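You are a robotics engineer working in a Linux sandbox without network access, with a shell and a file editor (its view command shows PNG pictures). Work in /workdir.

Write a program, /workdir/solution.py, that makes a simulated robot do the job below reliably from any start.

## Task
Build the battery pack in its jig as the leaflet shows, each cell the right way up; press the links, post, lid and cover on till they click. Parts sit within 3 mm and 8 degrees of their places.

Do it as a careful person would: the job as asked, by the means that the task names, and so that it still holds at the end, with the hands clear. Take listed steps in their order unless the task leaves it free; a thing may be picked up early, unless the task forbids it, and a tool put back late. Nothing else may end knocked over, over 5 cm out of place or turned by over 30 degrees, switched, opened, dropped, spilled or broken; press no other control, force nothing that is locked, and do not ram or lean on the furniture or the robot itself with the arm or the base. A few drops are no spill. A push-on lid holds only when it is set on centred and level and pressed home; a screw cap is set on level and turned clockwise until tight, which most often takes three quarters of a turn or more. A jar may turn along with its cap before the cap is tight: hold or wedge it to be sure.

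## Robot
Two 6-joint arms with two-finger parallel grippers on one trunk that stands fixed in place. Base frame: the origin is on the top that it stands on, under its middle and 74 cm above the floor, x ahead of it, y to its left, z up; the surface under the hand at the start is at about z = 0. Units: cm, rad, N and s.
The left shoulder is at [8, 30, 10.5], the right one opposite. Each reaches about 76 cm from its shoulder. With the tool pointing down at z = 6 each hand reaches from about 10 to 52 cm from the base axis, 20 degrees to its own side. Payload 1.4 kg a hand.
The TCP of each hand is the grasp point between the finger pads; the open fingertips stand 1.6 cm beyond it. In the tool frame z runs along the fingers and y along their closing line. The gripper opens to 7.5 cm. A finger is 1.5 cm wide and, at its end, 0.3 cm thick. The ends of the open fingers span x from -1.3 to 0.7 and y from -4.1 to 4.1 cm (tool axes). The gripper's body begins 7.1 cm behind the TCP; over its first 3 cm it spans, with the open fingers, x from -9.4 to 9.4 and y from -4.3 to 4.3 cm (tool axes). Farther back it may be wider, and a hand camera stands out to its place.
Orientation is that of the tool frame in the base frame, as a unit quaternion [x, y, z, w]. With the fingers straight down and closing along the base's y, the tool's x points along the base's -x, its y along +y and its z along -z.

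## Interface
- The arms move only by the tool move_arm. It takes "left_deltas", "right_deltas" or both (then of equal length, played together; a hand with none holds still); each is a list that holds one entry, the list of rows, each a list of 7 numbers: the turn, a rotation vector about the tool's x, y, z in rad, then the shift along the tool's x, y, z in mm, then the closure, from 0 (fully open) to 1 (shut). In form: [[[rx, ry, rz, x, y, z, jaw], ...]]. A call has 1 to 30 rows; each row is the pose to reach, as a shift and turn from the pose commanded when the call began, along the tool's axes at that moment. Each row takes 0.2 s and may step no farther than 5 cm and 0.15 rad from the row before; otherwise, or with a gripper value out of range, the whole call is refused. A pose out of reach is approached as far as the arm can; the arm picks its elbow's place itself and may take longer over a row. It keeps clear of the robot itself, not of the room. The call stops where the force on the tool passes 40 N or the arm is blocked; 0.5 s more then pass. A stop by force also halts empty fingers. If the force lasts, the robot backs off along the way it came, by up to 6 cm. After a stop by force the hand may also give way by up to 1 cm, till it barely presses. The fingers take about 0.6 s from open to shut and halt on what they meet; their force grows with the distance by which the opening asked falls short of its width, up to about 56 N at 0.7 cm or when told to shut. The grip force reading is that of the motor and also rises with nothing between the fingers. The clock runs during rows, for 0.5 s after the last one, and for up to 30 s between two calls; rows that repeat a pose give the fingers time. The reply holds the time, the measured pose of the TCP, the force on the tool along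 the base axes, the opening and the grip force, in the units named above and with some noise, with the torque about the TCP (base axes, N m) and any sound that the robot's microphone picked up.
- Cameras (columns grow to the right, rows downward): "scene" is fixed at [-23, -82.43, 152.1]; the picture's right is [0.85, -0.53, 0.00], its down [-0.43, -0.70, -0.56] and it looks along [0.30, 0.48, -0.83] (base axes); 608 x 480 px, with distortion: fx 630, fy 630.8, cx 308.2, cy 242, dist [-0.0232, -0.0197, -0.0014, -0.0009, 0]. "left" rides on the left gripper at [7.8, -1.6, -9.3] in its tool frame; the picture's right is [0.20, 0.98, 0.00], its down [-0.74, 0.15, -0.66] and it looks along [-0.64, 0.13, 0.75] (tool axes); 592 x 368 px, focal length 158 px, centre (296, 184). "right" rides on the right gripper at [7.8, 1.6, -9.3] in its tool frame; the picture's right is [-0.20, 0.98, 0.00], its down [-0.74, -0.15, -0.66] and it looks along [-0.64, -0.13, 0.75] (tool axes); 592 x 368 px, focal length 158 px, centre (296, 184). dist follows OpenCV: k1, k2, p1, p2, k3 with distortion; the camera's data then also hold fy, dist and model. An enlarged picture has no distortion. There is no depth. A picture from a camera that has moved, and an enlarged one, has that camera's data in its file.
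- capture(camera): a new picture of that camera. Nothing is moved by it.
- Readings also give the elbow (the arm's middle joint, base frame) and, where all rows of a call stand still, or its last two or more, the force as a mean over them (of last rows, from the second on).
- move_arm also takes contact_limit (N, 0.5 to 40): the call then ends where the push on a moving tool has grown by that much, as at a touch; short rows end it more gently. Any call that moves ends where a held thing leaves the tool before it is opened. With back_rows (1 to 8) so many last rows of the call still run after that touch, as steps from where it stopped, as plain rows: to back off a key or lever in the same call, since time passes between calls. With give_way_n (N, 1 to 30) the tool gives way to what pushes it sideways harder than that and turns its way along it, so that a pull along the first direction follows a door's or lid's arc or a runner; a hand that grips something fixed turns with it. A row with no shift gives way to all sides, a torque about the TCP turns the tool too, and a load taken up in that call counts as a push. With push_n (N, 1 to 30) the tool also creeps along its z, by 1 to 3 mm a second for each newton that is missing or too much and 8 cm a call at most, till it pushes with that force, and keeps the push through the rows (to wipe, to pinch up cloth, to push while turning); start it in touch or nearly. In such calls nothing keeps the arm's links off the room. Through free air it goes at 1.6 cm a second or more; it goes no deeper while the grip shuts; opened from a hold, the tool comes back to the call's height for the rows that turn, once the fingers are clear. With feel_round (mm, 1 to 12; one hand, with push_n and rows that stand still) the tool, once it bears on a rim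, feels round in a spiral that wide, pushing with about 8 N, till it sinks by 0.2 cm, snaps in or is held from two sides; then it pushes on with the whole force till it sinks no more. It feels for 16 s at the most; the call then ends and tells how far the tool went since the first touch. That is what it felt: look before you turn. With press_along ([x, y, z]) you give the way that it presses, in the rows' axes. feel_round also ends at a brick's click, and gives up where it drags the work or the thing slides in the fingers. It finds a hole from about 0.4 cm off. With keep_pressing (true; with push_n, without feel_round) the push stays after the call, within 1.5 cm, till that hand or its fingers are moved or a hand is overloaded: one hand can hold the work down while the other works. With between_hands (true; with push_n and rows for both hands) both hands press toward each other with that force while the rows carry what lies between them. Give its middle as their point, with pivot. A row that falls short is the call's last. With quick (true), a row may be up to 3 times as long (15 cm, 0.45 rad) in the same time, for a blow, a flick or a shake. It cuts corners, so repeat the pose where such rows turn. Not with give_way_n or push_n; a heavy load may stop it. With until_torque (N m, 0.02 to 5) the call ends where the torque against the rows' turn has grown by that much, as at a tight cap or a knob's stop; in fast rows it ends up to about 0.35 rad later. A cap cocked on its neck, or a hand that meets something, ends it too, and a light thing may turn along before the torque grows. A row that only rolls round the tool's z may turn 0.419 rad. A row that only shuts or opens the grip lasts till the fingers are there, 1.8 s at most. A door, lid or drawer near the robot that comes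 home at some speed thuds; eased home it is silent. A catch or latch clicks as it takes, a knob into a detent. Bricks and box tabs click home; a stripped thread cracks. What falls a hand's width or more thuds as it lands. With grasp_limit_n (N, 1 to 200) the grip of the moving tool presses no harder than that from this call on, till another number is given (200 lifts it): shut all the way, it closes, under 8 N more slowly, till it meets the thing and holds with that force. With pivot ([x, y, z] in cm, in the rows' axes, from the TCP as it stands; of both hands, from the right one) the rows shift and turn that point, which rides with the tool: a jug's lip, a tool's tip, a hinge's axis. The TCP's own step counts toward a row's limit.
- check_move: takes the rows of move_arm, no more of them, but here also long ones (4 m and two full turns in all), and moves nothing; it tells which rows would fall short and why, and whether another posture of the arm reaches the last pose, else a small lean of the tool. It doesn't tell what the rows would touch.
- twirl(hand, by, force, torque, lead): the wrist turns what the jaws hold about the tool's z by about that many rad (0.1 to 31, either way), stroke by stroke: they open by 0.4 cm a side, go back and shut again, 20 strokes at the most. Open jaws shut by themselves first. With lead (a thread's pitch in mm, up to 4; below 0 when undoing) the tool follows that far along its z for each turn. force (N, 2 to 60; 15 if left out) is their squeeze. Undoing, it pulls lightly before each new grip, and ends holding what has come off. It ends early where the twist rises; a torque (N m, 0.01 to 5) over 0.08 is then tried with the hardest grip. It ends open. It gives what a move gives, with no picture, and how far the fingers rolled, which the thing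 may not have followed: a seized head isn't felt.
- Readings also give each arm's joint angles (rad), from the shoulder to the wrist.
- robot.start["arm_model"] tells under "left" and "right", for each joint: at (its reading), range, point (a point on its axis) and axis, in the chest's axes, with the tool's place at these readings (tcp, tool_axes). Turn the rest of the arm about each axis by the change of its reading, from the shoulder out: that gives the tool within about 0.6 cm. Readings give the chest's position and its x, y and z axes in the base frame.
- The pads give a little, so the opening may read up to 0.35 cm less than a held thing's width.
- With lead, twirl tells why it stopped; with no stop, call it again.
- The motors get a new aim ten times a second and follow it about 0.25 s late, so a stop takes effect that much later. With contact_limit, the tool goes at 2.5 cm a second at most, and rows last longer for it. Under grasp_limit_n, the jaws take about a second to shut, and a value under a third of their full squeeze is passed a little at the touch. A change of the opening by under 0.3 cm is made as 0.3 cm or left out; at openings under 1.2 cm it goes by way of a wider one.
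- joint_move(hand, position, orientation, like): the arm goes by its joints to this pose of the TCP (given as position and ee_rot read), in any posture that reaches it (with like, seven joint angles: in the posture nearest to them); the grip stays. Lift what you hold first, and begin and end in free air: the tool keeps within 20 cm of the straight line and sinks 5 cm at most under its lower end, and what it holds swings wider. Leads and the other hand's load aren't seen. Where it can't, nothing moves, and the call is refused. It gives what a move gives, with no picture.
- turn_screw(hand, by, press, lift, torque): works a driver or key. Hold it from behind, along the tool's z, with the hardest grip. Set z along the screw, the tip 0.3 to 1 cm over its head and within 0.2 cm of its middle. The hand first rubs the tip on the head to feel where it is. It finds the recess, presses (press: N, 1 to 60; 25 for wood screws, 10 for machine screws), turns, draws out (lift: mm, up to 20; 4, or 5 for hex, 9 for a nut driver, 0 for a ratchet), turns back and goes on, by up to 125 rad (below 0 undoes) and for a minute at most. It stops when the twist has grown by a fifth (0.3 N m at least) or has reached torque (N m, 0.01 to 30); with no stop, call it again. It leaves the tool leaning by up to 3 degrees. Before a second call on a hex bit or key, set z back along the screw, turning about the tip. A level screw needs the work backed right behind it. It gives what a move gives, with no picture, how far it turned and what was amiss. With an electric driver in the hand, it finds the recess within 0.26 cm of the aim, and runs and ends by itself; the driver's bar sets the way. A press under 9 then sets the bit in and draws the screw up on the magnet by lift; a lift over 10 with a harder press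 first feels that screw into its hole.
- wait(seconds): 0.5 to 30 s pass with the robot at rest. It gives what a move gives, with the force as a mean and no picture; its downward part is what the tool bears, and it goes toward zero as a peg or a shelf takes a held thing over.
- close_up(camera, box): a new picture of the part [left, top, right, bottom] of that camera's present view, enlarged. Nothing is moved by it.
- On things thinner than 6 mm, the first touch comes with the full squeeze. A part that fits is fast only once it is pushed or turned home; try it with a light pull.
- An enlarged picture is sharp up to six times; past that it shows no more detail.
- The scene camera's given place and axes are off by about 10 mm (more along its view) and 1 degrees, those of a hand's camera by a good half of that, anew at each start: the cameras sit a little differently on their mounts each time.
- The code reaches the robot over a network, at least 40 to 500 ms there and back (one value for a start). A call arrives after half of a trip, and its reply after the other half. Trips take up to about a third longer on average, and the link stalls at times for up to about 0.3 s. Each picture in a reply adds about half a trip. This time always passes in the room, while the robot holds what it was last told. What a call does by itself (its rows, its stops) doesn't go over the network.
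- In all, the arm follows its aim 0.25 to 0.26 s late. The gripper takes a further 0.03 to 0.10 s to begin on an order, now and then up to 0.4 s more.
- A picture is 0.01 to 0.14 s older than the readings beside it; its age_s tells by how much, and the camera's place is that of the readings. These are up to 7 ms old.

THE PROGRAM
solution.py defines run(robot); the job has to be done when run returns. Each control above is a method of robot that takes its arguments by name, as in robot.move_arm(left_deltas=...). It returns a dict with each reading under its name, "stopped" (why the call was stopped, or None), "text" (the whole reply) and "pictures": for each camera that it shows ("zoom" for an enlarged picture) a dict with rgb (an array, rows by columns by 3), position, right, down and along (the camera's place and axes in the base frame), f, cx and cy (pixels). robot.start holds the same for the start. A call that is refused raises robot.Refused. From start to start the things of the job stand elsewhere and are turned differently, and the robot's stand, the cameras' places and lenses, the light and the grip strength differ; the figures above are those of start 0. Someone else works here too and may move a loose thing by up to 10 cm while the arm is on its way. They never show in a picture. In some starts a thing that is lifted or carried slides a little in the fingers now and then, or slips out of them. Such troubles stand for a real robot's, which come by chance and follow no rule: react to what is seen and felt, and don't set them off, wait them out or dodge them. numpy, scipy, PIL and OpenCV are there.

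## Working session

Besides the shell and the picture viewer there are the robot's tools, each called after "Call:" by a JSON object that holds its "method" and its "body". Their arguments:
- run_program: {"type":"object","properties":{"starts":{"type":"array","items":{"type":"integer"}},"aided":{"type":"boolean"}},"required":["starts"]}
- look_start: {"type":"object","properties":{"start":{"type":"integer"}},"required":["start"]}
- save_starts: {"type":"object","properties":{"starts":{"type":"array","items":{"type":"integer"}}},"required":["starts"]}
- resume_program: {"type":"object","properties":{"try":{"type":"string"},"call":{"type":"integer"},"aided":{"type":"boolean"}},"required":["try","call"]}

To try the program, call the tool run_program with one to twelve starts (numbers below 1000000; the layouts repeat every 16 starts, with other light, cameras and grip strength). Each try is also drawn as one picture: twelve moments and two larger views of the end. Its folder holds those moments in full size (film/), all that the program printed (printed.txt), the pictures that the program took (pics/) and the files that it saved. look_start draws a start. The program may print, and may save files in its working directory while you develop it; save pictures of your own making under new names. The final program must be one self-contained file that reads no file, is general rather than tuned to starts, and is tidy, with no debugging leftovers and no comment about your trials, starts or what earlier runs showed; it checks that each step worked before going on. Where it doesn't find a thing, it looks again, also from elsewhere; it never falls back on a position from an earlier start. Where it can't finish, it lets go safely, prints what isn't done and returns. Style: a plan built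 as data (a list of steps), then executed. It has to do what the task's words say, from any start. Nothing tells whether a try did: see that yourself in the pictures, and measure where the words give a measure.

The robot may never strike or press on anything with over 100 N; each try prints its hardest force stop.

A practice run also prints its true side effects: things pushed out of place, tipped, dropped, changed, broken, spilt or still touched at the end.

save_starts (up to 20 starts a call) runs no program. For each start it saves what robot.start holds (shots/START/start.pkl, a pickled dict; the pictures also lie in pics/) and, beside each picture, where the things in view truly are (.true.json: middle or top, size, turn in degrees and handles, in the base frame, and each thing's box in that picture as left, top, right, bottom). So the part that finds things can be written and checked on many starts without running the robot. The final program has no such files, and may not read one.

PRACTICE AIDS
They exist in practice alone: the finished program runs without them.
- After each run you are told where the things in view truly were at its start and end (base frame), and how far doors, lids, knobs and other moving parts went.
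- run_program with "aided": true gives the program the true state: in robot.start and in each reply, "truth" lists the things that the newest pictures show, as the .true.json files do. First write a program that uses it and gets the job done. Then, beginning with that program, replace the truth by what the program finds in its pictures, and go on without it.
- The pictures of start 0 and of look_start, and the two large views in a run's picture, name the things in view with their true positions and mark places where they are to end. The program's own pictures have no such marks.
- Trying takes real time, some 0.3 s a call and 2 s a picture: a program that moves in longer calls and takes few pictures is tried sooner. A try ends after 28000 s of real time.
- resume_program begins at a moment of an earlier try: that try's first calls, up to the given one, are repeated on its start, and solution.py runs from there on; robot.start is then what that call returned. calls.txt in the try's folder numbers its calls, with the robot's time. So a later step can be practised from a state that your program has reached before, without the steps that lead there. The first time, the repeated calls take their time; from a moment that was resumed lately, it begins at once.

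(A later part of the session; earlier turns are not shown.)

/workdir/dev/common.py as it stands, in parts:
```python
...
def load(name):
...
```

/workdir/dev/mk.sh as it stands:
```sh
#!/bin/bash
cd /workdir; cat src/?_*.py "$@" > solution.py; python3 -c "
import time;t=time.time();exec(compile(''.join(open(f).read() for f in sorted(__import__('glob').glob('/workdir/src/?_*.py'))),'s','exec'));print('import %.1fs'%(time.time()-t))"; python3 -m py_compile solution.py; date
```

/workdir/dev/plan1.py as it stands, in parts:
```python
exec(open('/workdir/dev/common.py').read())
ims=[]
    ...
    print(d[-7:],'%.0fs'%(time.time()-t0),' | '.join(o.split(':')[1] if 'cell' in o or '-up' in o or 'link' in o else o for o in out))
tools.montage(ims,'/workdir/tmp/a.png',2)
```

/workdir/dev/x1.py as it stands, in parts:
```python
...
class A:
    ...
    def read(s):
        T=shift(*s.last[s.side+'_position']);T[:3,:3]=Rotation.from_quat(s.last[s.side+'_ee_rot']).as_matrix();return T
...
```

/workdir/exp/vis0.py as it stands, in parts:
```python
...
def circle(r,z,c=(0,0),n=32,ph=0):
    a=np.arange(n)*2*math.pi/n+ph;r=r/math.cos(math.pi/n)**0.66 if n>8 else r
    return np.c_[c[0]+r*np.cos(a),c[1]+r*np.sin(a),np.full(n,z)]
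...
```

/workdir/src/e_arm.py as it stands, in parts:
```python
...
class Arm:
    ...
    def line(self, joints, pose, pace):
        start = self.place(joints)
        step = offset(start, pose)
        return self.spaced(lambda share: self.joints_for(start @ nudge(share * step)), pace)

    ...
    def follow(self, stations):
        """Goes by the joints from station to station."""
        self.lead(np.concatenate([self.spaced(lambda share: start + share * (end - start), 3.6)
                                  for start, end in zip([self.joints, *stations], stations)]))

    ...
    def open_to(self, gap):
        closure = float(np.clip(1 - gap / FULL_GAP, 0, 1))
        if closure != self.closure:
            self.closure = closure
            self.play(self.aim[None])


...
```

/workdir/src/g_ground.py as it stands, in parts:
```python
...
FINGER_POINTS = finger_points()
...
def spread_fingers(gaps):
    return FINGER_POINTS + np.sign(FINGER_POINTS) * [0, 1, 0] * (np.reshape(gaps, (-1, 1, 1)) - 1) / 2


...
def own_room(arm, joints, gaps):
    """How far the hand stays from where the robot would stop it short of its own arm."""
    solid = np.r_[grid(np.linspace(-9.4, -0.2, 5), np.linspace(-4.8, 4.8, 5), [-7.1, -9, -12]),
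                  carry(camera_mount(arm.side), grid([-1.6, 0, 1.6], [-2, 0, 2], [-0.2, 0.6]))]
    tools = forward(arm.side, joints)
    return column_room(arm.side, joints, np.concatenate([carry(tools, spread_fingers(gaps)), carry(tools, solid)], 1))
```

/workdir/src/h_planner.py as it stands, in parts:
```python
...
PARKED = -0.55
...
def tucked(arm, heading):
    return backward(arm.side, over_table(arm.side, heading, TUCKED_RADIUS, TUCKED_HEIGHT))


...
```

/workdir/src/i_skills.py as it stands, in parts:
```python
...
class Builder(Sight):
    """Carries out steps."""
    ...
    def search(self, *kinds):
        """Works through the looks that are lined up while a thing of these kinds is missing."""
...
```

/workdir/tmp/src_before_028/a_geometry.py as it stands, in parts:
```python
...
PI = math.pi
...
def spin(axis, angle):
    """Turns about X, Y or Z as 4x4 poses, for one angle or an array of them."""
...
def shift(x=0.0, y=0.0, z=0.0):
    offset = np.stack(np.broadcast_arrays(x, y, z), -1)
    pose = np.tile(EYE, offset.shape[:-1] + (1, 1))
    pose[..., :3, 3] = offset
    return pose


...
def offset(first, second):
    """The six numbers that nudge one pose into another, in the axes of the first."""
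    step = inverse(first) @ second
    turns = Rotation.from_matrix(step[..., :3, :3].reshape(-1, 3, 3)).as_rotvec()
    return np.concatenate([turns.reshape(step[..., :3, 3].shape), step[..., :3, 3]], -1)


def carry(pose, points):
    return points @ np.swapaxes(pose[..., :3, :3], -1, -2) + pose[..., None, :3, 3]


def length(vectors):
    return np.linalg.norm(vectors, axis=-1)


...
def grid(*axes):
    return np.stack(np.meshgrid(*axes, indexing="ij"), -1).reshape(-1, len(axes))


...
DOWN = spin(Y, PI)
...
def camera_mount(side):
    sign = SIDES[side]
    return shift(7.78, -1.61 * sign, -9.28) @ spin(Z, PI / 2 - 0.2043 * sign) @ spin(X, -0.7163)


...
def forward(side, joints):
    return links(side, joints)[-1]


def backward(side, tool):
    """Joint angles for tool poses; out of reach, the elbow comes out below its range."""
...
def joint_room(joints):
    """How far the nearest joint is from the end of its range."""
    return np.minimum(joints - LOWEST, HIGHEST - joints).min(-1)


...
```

```bash
cd /workdir && cat > tmp/x7.py <<'E'
def run(robot):
    w = Builder(robot); out = []; rng = np.random.default_rng(2)
    for a, o, n in ((w.arms[1], w.arms[0], 700), (w.arms[0], w.arms[1], 700)):
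        o.follow([tucked(o, PARKED)]); a.follow([tucked(a, 1.0)])
        for gap in (0.0, 3.7):
            a.open_to(gap); k = 0
            while k < n / 2:
                x, y = rng.uniform(4, 16), rng.uniform(13, 24 if a.side == 'right' else 32)
                z = rng.uniform(1.8, 9); pose = shift(x, y, z) @ spin(Z, rng.uniform(-PI, PI)) @ spin(Y, math.radians(rng.uniform(-45, 45))) @ DOWN
                T = np.array([shift(z=12 - z) @ pose, pose]); J = backward(a.side, T)
                if joint_room(J).min() < 0.05 or own_room(a, J, gap).min() < -0.5: continue
                P = carry(pose, spread_fingers(gap)[0]); d = length(np.maximum(np.c_[P[:, 0] - 9.6, 20 - P[:, 1], P[:, 2] - 5], 0)).min()
                if d > 4 or (d < 0.01 and rng.random() < .8): continue
                rows = [(offset(forward(a.side, a.aim), t) * [1, 1, 1, 10, 10, 10]).tolist() + [a.closure] for t in T]
                out.append((a.side, gap, pose, robot.check_move(**{a.side + '_deltas': [rows]})['text'])); k += 1
    pickle.dump(out, open('probe.pkl', 'wb'))
E
dev/mk.sh dev/hooks.py tmp/x7.py
```

```text
import 1.2s
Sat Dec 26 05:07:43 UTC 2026
```

Call:
{"method": "run_program", "body": {"starts": [47], "aided": true}}

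```text
start 47: the program ran to its end; ended at 367 s after 1408 calls; force stops 0; side effects: none; picture: runs/031_start47/film.png
truly, at the start (base frame, cm): pack base middle [38.7, 3.4, 2.7], turned -55.0 degrees; green cell middle [25.1, 29.9, 2.5], turned -81.0 degrees; green cell middle [26.4, 21.6, 2.5], turned -81.0 degrees; green cell middle [25.8, 25.7, 2.5], turned -81.0 degrees; green cell middle [27.1, 17.4, 2.5], turned -81.0 degrees; green cell middle [21.0, 4.8, 2.2], turned 64.0 degrees; green cell middle [30.5, 30.7, 2.5], turned -81.0 degrees; green cell middle [42.7, 23.8, 2.2], turned -112.0 degrees; green cell middle [31.1, 26.6, 2.5], turned -81.0 degrees; green cell middle [38.6, 18.2, 2.2], turned 156.0 degrees; green cell middle [33.1, 14.1, 2.5], turned -81.0 degrees; heat sensor middle [45.2, -15.9, 2.4], turned -81.0 degrees; cell link middle [17.7, -14.7, 0.5], turned 86.0 degrees; cell link middle [29.7, -40.6, 0.5], turned 41.0 degrees; cell link middle [37.3, -37.1, 0.5], turned 25.0 degrees; cell link middle [19.3, -8.2, 0.5], turned 172.0 degrees
truly, at the end (base frame, cm): pack base middle [38.7, 3.4, 2.7], turned -55.0 degrees; green cell middle [27.1, 17.4, 2.5], turned -81.0 degrees; green cell middle [21.0, 4.8, 2.2], turned 64.0 degrees; green cell middle [30.5, 30.7, 2.5], turned -81.0 degrees; green cell middle [42.7, 23.8, 2.2], turned -112.0 degrees; green cell middle [31.1, 26.6, 2.5], turned -81.0 degrees; green cell middle [38.6, 18.2, 2.2], turned 156.0 degrees; green cell middle [33.1, 14.1, 2.5], turned -81.0 degrees; heat sensor middle [45.2, -15.9, 2.4], turned -81.0 degrees; cell link middle [17.7, -14.7, 0.5], turned 86.0 degrees; cell link middle [29.7, -40.6, 0.5], turned 41.0 degrees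; cell link middle [37.3, -37.1, 0.5], turned 25.0 degrees; terminal post middle [48.9, -29.1, 1.0], turned -72.0 degrees; pack lid middle [37.1, -25.9, 1.8], turned -75.0 degrees; contact cover middle [17.0, -20.7, 1.1], turned 57.0 degrees; hammer case middle [21.0, 47.6, 4.1], turned -81.0 degrees
```

```bash
cd /workdir && cat > tmp/t5.py <<'E'
exec(open('/workdir/dev/common.py').read())
import re,collections
from scipy.optimize import minimize
out=pickle.load(open('runs/031_start47/probe.pkl','rb'))
def why(t):
    m=re.search(r'row (\d+): ([^;]*); short by ([\d.]+)',t)
    return 'ok' if not m else m.group(1)+('B' if 'body' in m.group(2) else 'O' if 'other' in m.group(2) else m.group(2))
print(collections.Counter((s,g,why(t)) for s,g,T,t in out))
print(collections.Counter(re.sub(r'[\d.]+','#',t)[-90:] for s,g,T,t in out))
w=load('runs/029_start68/state.pkl')
D=[(s,g,T,why(t)) for s,g,T,t in out if why(t) in('ok','2B')]
y=np.array([d[3]!='ok' for d in D]);own=np.array([own_room(w.arms[d[0]=='right'],backward(d[0],d[2])[None],d[1])[0] for d in D])
side=np.array([d[0]=='left' for d in D]);gap=np.array([d[1] for d in D])
P=np.array([carry(d[2],spread_fingers(d[1])[0]) for d in D])
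def dist(p,P): 
    q=np.stack([P[...,0]-p[0],p[1]-P[...,1],P[...,2]-p[2]],-1);return (length(np.maximum(q,0))+np.minimum(q.max(-1),0)).min(-1)
for name,m in (('right closed',~side&(gap==0)),('right open',~side&(gap>0)),('left closed',side&(gap==0)&(own>1.5)),('left open',side&(gap>0)&(own>1.5))):
    f=lambda p:np.logaddexp(0,np.where(y[m],1,-1)*(dist(p,P[m])-p[3])/.15).sum()
    r=min((minimize(f,x0,method='Nelder-Mead') for x0 in ([9.6,20,5,1],[8,21,3,2],[10,19,6,.3])),key=lambda r:r.fun)
    print(name,m.sum(),y[m].sum(),r.x,r.fun,'wrong',((dist(r.x,P[m])<r.x[3])!=y[m]).sum())
E
python3 tmp/t5.py
```

```text
Counter({('left', 0.0, 'ok'): 296, ('left', 3.7, 'ok'): 285, ('right', 0.0, 'ok'): 239, ('right', 3.7, 'ok'): 237, ('left', 3.7, '2B'): 64, ('right', 3.7, '2B'): 63, ('right', 0.0, '2B'): 56, ('left', 0.0, '2B'): 52, ('right', 0.0, '1O'): 34, ('right', 3.7, '1O'): 24, ('right', 0.0, '1joint 4 at its end (1 is at the shoulder)'): 14, ('right', 3.7, '1joint 4 at its end (1 is at the shoulder)'): 13, ('right', 3.7, '1B'): 10, ('right', 0.0, '1B'): 5, ('right', 3.7, '2O'): 3, ('right', 0.0, '2O'): 2, ('left', 0.0, '1joint 4 at its end (1 is at the shoulder)'): 2, ('left', 3.7, '1joint 4 at its end (1 is at the shoulder)'): 1})
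Counter({'every row is in reach': 1057, "e robot's body; short by # cm and # rad; no clear posture reaches the last pose from here)": 98, 'he last pose from here; it does with the tool turned by [#, #, #] rad about the base axes)': 62, 'e last pose from here; it does with the tool turned by [-#, #, #] rad about the base axes)': 29, ' the other arm; short by # cm and # rad; no clear posture reaches the last pose from here)': 25, ' last pose from here; it does with the tool turned by [#, -#, -#] rad about the base axes)': 22, 'e last pose from here; it does with the tool turned by [#, #, -#] rad about the base axes)': 22, ' the shoulder); short by # cm and # rad; another posture of the arm reaches the last pose)': 20, "e robot's body; short by # cm and # rad; another posture of the arm reaches the last pose)": 18, 'last pose from here; it does with the tool turned by [-#, -#, -#] rad about the base axes)': 15, ' the shoulder); short by # cm and # rad; no clear posture reaches the last pose from here)': 10, ' the other arm; short by # cm and # rad; another posture of the arm reaches the last pose)': 9, 'e last pose from here; it does with the tool turned by [#, -#, #] rad about the base axes)': 6, ' last pose from here; it does with the tool turned by [-#, #, -#] rad about the base axes)': 6, ' last pose from here; it does with the tool turned by [-#, -#, #] rad about the base axes)': 1})
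right closed 295 56 [11.458 16.961  6.96  -1.545] 79.85981267859131 wrong 21
right open 300 63 [ 6.798 20.86   3.242  3.084] 73.95604056791667 wrong 24
left closed 196 6 [ 7.14  19.73   4.894  0.969] 1.3335199553016512 wrong 0
left open 241 13 [ 6.315 21.693  4.111  3.099] 3.2593644528403676 wrong 0
```

```bash
cd /workdir && cat > tmp/t6.py <<'E'
exec(open('/workdir/tmp/t5.py').read().split('for name,m in')[0])
im=np.full((2*560,3*420,3),255,np.uint8)
for k,d in enumerate(D):
    if d[0]=='left' and own[k]<1.5: continue
    tips=carry(d[2],np.array([[0,d[1]/2,1.6],[0,-d[1]/2,1.6]]));c=(0,0,255) if y[k] else (0,170,0)
    z=tips[:,2].min();b=int(np.clip((z-0.3)/1.2,0,5));ox,oy=(b%3)*420,(b//3)*560
    f=lambda p:(int(ox+p[0]*25),int(oy+(p[1]-10)*24))
    cv2.line(im,f(tips[0]),f(tips[1]),c,1+int(y[k]));cv2.circle(im,f(tips.mean(0)),3,c,-1)
    cv2.putText(im,'tip z %.1f-%.1f'%(.3+1.2*b,1.5+1.2*b),(ox+5,oy+15),0,.5,(0,0,0))
    for v in (5,10): cv2.line(im,f((v,10)),f((v,32)),(200,200,200))
    for v in (15,20,25): cv2.line(im,f((0,v)),f((16,v)),(200,200,200))
cv2.imwrite('tmp/a.png',im)
E
python3 tmp/t6.py >/dev/null
```

```text
(no output)
```

View /workdir/tmp/a.png

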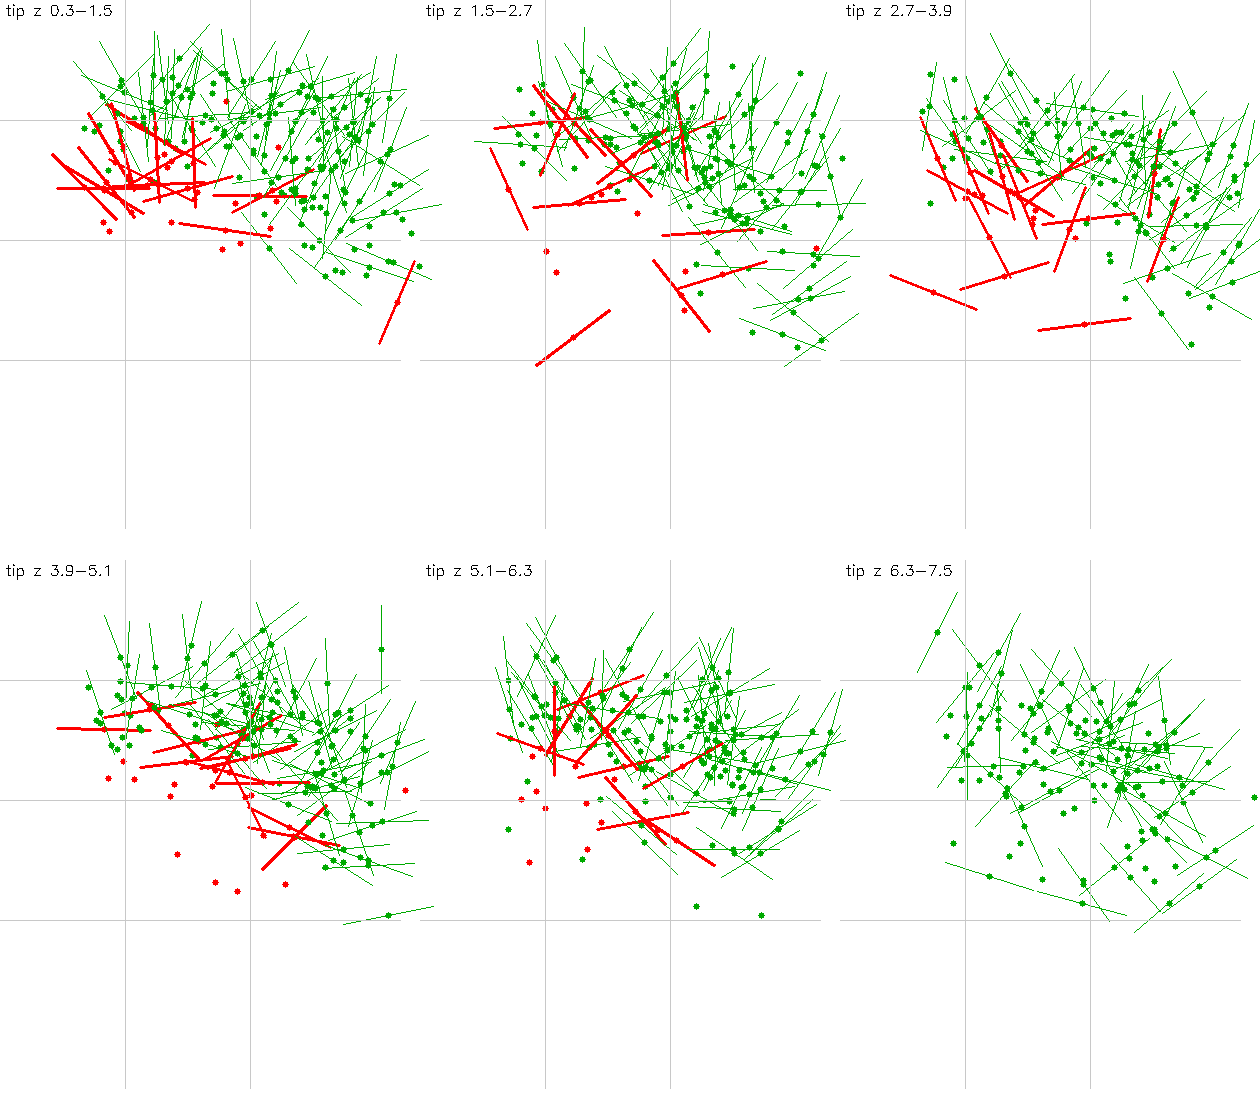

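```bash
cd /workdir && cat > tmp/t6.py <<'E'
exec(open('/workdir/tmp/t5.py').read().split('for name,m in')[0])
def solid(side): return np.r_[grid(np.linspace(-9.4, -0.2, 5), np.linspace(-4.8, 4.8, 5), [-7.1, -9, -12]),carry(camera_mount(side), grid([-1.6, 0, 1.6], [-2, 0, 2], [-0.2, 0.6]))]
B=np.array([carry(d[2],solid(d[0])) for d in D]);m=~side|(own>1.5)
tip=(FINGER_POINTS[:,2]>0.5)
def d1(p,P):
    q=np.stack([P[...,0]-p[0],p[1]-P[...,1],P[...,2]-p[2]],-1);return (length(np.maximum(q,0))+np.minimum(q.max(-1),0)).min(-1)
def room(p,m): return np.min([d1(p,P[m][:,tip])-p[3],d1(p,P[m][:,~tip])-p[4],d1(p,B[m])-p[5]],0)
f=lambda p:np.minimum(np.logaddexp(0,np.where(y[m],1,-1)*room(p,m)/.15),5).sum()
best=None
for x0 in ([9.6,20,5,1,1,1],[8,21,3,2,2,2],[10,19,5,1,0,1],[6,22,2,4,3,3]):
    r=minimize(f,x0,method='Nelder-Mead',options=dict(maxfev=500));print(r.x,r.fun,((room(r.x,m)<0)!=y[m]).sum())
    if best is None or r.fun<best.fun: best=r
R=room(best.x,np.ones(len(D),bool))
for k in np.flatnonzero(m&((R<0)!=y)): d=D[k];print(d[0],d[1],d[3],'room %.1f own %.1f'%(R[k],own[k]),d[2][:3,3].round(1),'z',d[2][:3,2].round(2),'x',d[2][:3,0].round(2),np.round([d1(best.x,P[k][tip]),d1(best.x,P[k][~tip]),d1(best.x,B[k])],1))
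print('left own<1.5:',sorted((round(min(own[k],9),1),round(R[k],1),int(y[k])) for k in np.flatnonzero(~m) if R[k]>0))
E
python3 tmp/t6.py | tail -n +3 | sed 's/np.float64//g'
```

```text
[ 8.049 20.167  4.335  1.605  1.556 -0.491] 135.65784557492017 52
[ 7.316 21.072  3.493  2.759  2.769  1.027] 139.1748511154139 46
[ 7.416 20.71   3.37   2.643 -0.024  0.552] 164.94829475061928 55
[ 8.106 20.187  4.338  1.605  1.534 -0.044] 136.08541043505477 50
right 0.0 2B room 0.3 own 22.9 [ 4.4 17.7  6.9] z [ 0.04  0.34 -0.94] x [-0.11 -0.93 -0.34] [ 1.9  3.5 10.2]
right 0.0 ok room -0.1 own 24.8 [10.7 18.8  4.4] z [-0.51  0.29 -0.81] x [-0.7   0.4   0.59] [1.5 2.6 9.2]
right 0.0 2B room 0.9 own 30.1 [11.1 22.6  5.5] z [ 0.21  0.58 -0.79] x [-0.27 -0.74 -0.61] [2.6 2.4 6.9]
right 0.0 ok room -0.2 own 23.4 [ 4.3 20.9  7.5] z [-0.44  0.2  -0.87] x [-0.8   0.36  0.49] [1.5 2.3 8.1]
right 0.0 2B room 0.2 own 27.7 [11.2 18.8  2.6] z [-0.27  0.44 -0.86] x [ 0.45 -0.73 -0.51] [2.1 1.7 7.1]
right 0.0 ok room -0.4 own 22.8 [ 8.2 19.6  7.2] z [-0.59  0.27 -0.76] x [ 0.69 -0.32 -0.65] [1.2 2.8 9.7]
right 0.0 2B room 1.3 own 28.0 [ 8.3 15.9  5.6] z [ 0.22  0.6  -0.77] x [-0.27 -0.72 -0.64] [2.9 3.9 9.6]
right 0.0 2B room 0.9 own 27.6 [ 6.4 15.7  2.5] z [ 0.13  0.47 -0.88] x [-0.23 -0.85 -0.48] [2.9 2.5 7.1]
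right 0.0 ok room -0.6 own 23.9 [ 4.4 18.2  4. ] z [-0.51  0.18 -0.84] x [ 0.79 -0.28 -0.54] [1.  1.3 5.9]
right 0.0 2B room 0.1 own 22.9 [11.3 18.   3. ] z [-0.13  0.25 -0.96] x [ 0.43 -0.86 -0.28] [2.4 1.6 6.9]
right 0.0 ok room -0.1 own 28.4 [ 6.6 21.6  7.5] z [-0.07  0.57 -0.82] x [ 0.1  -0.81 -0.58] [1.5 3.  9.4]
right 0.0 2B room 0.4 own 26.2 [15.3 19.3  5.5] z [ 0.57  0.22 -0.79] x [0.74 0.28 0.61] [6.6 2.  1.1]
right 0.0 ok room -0.0 own 25.3 [11.6 19.4  4.9] z [ 0.38  0.18 -0.91] x [0.82 0.39 0.42] [2.7 1.6 3.3]
right 0.0 2B room 2.3 own 26.0 [ 8.9 13.7  2. ] z [ 0.12  0.36 -0.92] x [-0.3  -0.87 -0.38] [5.  3.9 6.9]
right 0.0 ok room -0.1 own 28.1 [ 7.2 17.3  3.8] z [ 0.45  0.43 -0.78] x [-0.56 -0.54 -0.62] [1.5 1.7 5.6]
right 0.0 2B room 2.6 own 28.3 [10.7 15.3  2.2] z [ 0.27  0.53 -0.8 ] x [-0.36 -0.71 -0.6 ] [4.5 4.2 6.9]
right 0.0 2B room 0.4 own 27.2 [10.5 20.7  5.4] z [ 0.    0.49 -0.87] x [-0.01 -0.87 -0.49] [2.1 2.1 7.8]
right 0.0 2B room 2.0 own 26.7 [ 5.9 15.2  5.7] z [ 0.09  0.52 -0.85] x [-0.14 -0.84 -0.53] [ 3.6  4.2 10.4]
right 0.0 ok room -0.0 own 24.6 [ 8.  18.3  6.7] z [ 0.61  0.27 -0.75] x [-0.68 -0.3  -0.66] [1.6 2.6 4.1]
right 0.0 2B room 0.1 own 28.7 [ 6.5 17.6  6.4] z [-0.15  0.66 -0.74] x [ 0.17 -0.72 -0.67] [ 1.7  3.4 10.1]
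right 0.0 ok room -0.1 own 26.2 [ 7.7 17.4  5.9] z [-0.02  0.45 -0.89] x [ 0.04 -0.89 -0.45] [1.5 2.8 9.7]
right 0.0 2B room 0.2 own 23.0 [ 5.7 14.9  1.9] z [-0.08  0.2  -0.98] x [ 0.36 -0.91 -0.21] [3.7 1.8 5.6]
right 0.0 2B room 0.1 own 26.0 [11.1 22.3  3.6] z [-0.29  0.43 -0.86] x [ 0.48 -0.71 -0.51] [1.8 1.7 6.6]
right 0.0 2B room 0.4 own 27.9 [11.3 20.6  3.3] z [-0.44  0.48 -0.76] x [ 0.51 -0.56 -0.65] [2.  1.9 7.6]
right 3.7 2B room 1.0 own 27.3 [ 4.2 16.1  5.5] z [-0.01  0.59 -0.81] x [ 0.01 -0.81 -0.59] [ 2.6  3.5 10.4]
right 3.7 2B room 1.6 own 27.4 [10.1 14.7  3.7] z [ 0.26  0.56 -0.79] x [-0.33 -0.72 -0.62] [3.2 3.2 8.6]
right 3.7 ok room -0.0 own 26.1 [11.5 19.8  2.6] z [-0.49  0.37 -0.79] x [ 0.63 -0.48 -0.61] [1.6 1.5 7.7]
right 3.7 2B room 2.4 own 26.0 [ 4.7 14.4  4.1] z [ 0.06  0.48 -0.88] x [-0.1  -0.87 -0.48] [4.1 3.9 9.4]
right 3.7 2B room 0.4 own 22.9 [10.8 19.4  5.8] z [-0.61  0.29 -0.74] x [ 0.67 -0.32 -0.67] [ 2.   3.5 10.1]
right 3.7 2B room 0.2 own 23.0 [ 6.9 15.8  5.2] z [-0.26  0.18 -0.95] x [ 0.78 -0.54 -0.31] [1.8 2.2 8.5]
right 3.7 2B room 0.0 own 29.4 [12.1 20.2  5.8] z [-0.31  0.61 -0.73] x [ 0.33 -0.65 -0.68] [1.6 2.8 9.5]
right 3.7 2B room 0.4 own 22.9 [ 6.4 14.9  3.7] z [-0.15  0.14 -0.98] x [ 0.72 -0.66 -0.2 ] [2.6 1.9 7. ]
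right 3.7 2B room 1.5 own 26.8 [ 5.8 15.3  5.3] z [ 0.1   0.61 -0.79] x [-0.13 -0.78 -0.61] [ 3.1  3.8 10.3]
right 3.7 2B room 0.2 own 28.2 [ 7.7 16.6  5.9] z [ 0.15  0.61 -0.78] x [-0.19 -0.76 -0.63] [1.8 3.3 9.8]
right 3.7 2B room 0.3 own 21.1 [ 5.8 16.5  7. ] z [ 0.09  0.05 -1.  ] x [0.86 0.5  0.1 ] [1.9 3.3 9.6]
right 3.7 2B room 0.1 own 29.1 [ 7.9 17.6  6.9] z [ 0.16  0.65 -0.74] x [-0.18 -0.72 -0.67] [1.7 3.5 9.9]
right 3.7 2B room 0.1 own 29.7 [12.  20.5  6.2] z [-0.13  0.62 -0.77] x [ 0.16 -0.76 -0.63] [1.7 2.5 9. ]
right 3.7 ok room -0.3 own 27.1 [ 9.8 21.   7.2] z [-0.5   0.5  -0.71] x [ 0.5 -0.5 -0.7] [1.3 2.9 9.8]
right 3.7 2B room 2.2 own 27.0 [ 6.9 14.7  7.1] z [ 0.21  0.53 -0.82] x [-0.31 -0.76 -0.57] [ 3.8  5.2 11.4]
right 3.7 2B room 0.0 own 27.0 [11.1 20.9  6.2] z [ 0.44  0.42 -0.8 ] x [-0.58 -0.55 -0.61] [1.6 1.8 5.4]
right 3.7 ok room -0.1 own 22.1 [ 8.5 17.2  7.3] z [ 0.49  0.14 -0.86] x [-0.83 -0.24 -0.51] [1.6 3.  5.9]
right 3.7 ok room -0.2 own 29.9 [12.  19.2  5.5] z [-0.26  0.63 -0.73] x [ 0.28 -0.68 -0.68] [1.5 2.8 9.6]
right 3.7 ok room -0.0 own 28.4 [11.  16.6  1.8] z [ 0.07  0.51 -0.86] x [-0.12 -0.85 -0.52] [2.  1.5 6.5]
right 3.7 2B room 0.4 own 23.1 [ 5.9 14.9  3.5] z [-0.18  0.13 -0.98] x [ 0.79 -0.57 -0.22] [2.6 2.  6.7]
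right 3.7 ok room -0.2 own 25.2 [ 8.7 16.3  5.2] z [-0.46  0.29 -0.84] x [ 0.71 -0.44 -0.55] [1.4 2.4 9.3]
right 3.7 2B room 0.0 own 28.6 [ 6.4 16.   2.7] z [ 0.28  0.47 -0.84] x [-0.43 -0.72 -0.55] [1.7 1.6 6.6]
left 0.0 ok room -0.0 own 1.9 [ 4.5 15.5  2.6] z [-0.34 -0.13 -0.93] x [-0.87 -0.35  0.36] [3.9 1.5 3.4]
left 0.0 ok room -0.2 own 1.7 [15.3 20.7  1.9] z [ 0.28  0.16 -0.95] x [0.82 0.48 0.32] [6.1 1.3 1.6]
left 3.7 2B room 0.0 own 2.7 [ 7.6 17.1  7.2] z [-0.05 -0.05 -1.  ] x [ 0.75  0.65 -0.07] [ 1.6  3.1 10. ]
left 3.7 ok room -0.0 own 2.7 [ 9.2 15.5  3.1] z [ 0.48 -0.07 -0.88] x [-0.87  0.12 -0.48] [2.7 1.5 3.4]
left 3.7 ok room -0.1 own 3.8 [16.  18.6  3.7] z [ 0.5   0.27 -0.82] x [0.72 0.39 0.57] [6.2 1.4 2.3]
left 3.7 ok room -0.0 own 3.3 [14.  18.2  1.8] z [ 0.24  0.14 -0.96] x [0.82 0.49 0.28] [3.9 1.5 3.3]
left own<1.5: [((-0.5), (0.7), 1), ((-0.5), (0.9), 1), ((-0.5), (1.1), 1), ((-0.5), (1.1), 1), ((-0.5), (1.4), 1), ((-0.5), (1.6), 1), ((-0.5), (1.7), 1), ((-0.5), (2.3), 0), ((-0.5), (2.7), 0), ((-0.5), (3.6), 1), ((-0.5), (3.8), 1), ((-0.4), (0.0), 1), ((-0.4), (0.0), 1), ((-0.4), (0.2), 1), ((-0.4), (0.5), 1), ((-0.4), (0.9), 1), ((-0.4), (1.1), 0), ((-0.4), (1.3), 1), ((-0.4), (1.8), 1), ((-0.4), (3.8), 1), ((-0.3), (0.2), 1), ((-0.3), (1.2), 1), ((-0.3), (1.8), 1), ((-0.3), (2.3), 0), ((-0.3), (2.3), 1), ((-0.3), (2.8), 1), ((-0.3), (3.2), 1), ((-0.3), (3.3), 1), ((-0.3), (3.6), 1), ((-0.2), (0.0), 1), ((-0.2), (0.6), 1), ((-0.2), (0.9), 1), ((-0.2), (1.8), 0), ((-0.2), (2.0), 1), ((-0.2), (2.3), 1), ((-0.2), (2.4), 1), ((-0.2), (2.5), 0), ((-0.2), (3.0), 0), ((-0.1), (0.1), 1), ((-0.1), (0.8), 1), ((-0.1), (0.9), 1), ((-0.1), (1.0), 1), ((-0.1), (1.4), 1), ((-0.1), (1.7), 0), ((-0.1), (2.2), 0), ((-0.1), (2.8), 1), ((-0.1), (2.9), 1), ((-0.1), (3.0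), 0), ((-0.1), (3.2), 1), ((-0.1), (3.5), 1), ((-0.1), (3.6), 1), ((0.0), (0.1), 0), ((0.0), (0.3), 1), ((0.0), (0.5), 0), ((-0.0), (0.6), 0), ((0.0), (0.8), 1), ((0.0), (1.0), 1), ((-0.0), (1.2), 1), ((0.0), (1.7), 1), ((-0.0), (2.0), 0), ((0.0), (2.5), 0), ((-0.0), (2.6), 0), ((-0.0), (3.5), 0), ((-0.0), (3.5), 1), ((-0.0), (3.6), 0), ((-0.0), (3.6), 1), ((0.1), (0.4), 0), ((0.1), (0.6), 0), ((0.1), (0.8), 0), ((0.1), (1.2), 0), ((0.1), (1.3), 0), ((0.1), (1.8), 1), ((0.1), (3.7), 0), ((0.2), (0.1), 0), ((0.2), (0.1), 1), ((0.2), (0.3), 0), ((0.2), (0.5), 0), ((0.2), (0.7), 0), ((0.2), (1.2), 0), ((0.2), (1.4), 0), ((0.2), (1.7), 1), ((0.2), (2.2), 0), ((0.2), (3.4), 0), ((0.3), (0.4), 1), ((0.3), (0.5), 0), ((0.3), (0.8), 1), ((0.3), (1.3), 1), ((0.3), (2.1), 1), ((0.3), (2.4), 0), ((0.3), (3.0), 0), ((0.3), (3.2), 0), ((0.3), (3.5), 0), ((0.3), (3.6), 0), ((0.3), (3.6), 0), ((0.3), (3.8), 0), ((0.4), (0.4), 0), ((0.4), (0.5), 0), ((0.4), (0.5), 1), ((0.4), (0.8), 1), ((0.4), (1.0), 0), ((0.4), (1.1), 0), ((0.4), (1.2), 0), ((0.4), (1.2), 0), ((0.4), (1.3), 1), ((0.4), (1.4), 0), ((0.4), (1.7), 0), ((0.4), (1.9), 0), ((0.4), (2.0), 0), ((0.4), (2.2), 0), ((0.4), (2.4), 0), ((0.4), (2.9), 0), ((0.4), (3.2), 0), ((0.4), (3.3), 0), ((0.4), (4.0), 0), ((0.5), (1.5), 0), ((0.5), (1.6), 1), ((0.5), (1.9), 0), ((0.5), (2.1), 0), ((0.5), (2.9), 0), ((0.5), (3.3), 0), ((0.5), (3.4), 0), ((0.6), (0.6), 0), ((0.6), (0.8), 0), ((0.6), (1.4), 0), ((0.6), (3.0), 0), ((0.6), (3.5), 0), ((0.7), (0.2), 0), ((0.7), (0.9), 0), ((0.7), (1.1), 0), ((0.7), (1.5), 0), ((0.7), (1.9), 0), ((0.7), (2.3), 0), ((0.7), (3.0), 0), ((0.8), (0.0), 0), ((0.8), (0.1), 0), ((0.8), (0.6), 0), ((0.8), (0.7), 0), ((0.8), (0.9), 0), ((0.8), (1.4), 0), ((0.8), (1.4), 0), ((0.8), (1.7), 0), ((0.8), (2.0), 0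), ((0.8), (2.0), 0), ((0.8), (2.1), 0), ((0.8), (2.2), 0), ((0.8), (2.3), 0), ((0.8), (2.7), 0), ((0.8), (3.1), 0), ((0.8), (3.9), 0), ((0.9), (0.0), 0), ((0.9), (0.1), 0), ((0.9), (0.4), 0), ((0.9), (0.6), 0), ((0.9), (0.6), 0), ((0.9), (1.0), 0), ((0.9), (1.4), 0), ((0.9), (1.9), 0), ((0.9), (2.1), 0), ((0.9), (2.2), 0), ((0.9), (2.2), 0), ((0.9), (2.6), 0), ((0.9), (4.1), 0), ((1.0), (2.5), 0), ((1.0), (3.1), 1), ((1.0), (3.4), 0), ((1.1), (0.2), 0), ((1.1), (0.5), 0), ((1.1), (0.7), 0), ((1.1), (1.2), 0), ((1.1), (1.4), 0), ((1.1), (1.4), 0), ((1.1), (1.9), 0), ((1.1), (1.9), 0), ((1.1), (3.4), 0), ((1.1), (3.5), 0), ((1.2), (0.4), 0), ((1.2), (0.5), 0), ((1.2), (0.6), 0), ((1.2), (0.8), 0), ((1.2), (2.2), 0), ((1.2), (2.3), 0), ((1.2), (2.3), 0), ((1.2), (2.4), 0), ((1.2), (3.2), 0), ((1.2), (3.3), 0), ((1.2), (3.5), 0), ((1.2), (3.7), 0), ((1.3), (0.2), 0), ((1.3), (0.2), 0), ((1.3), (0.4), 0), ((1.3), (0.4), 0), ((1.3), (0.8), 0), ((1.3), (1.1), 0), ((1.3), (1.2), 0), ((1.3), (1.8), 0), ((1.3), (1.9), 0), ((1.3), (2.6), 0), ((1.3), (2.8), 0), ((1.3), (3.0), 0), ((1.4), (0.7), 0), ((1.4), (1.0), 0), ((1.4), (1.2), 0), ((1.4), (1.3), 0), ((1.4), (1.3), 0), ((1.4), (1.5), 0), ((1.4), (1.5), 0), ((1.4), (2.1), 0), ((1.4), (2.3), 0), ((1.4), (2.6), 0), ((1.4), (2.6), 0), ((1.4), (3.9), 0), ((1.5), (0.0), 1), ((1.5), (0.6), 0), ((1.5), (1.3), 0), ((1.5), (1.3), 0), ((1.5), (2.2), 0), ((1.5), (2.6), 0), ((1.5), (2.9), 0)]
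```

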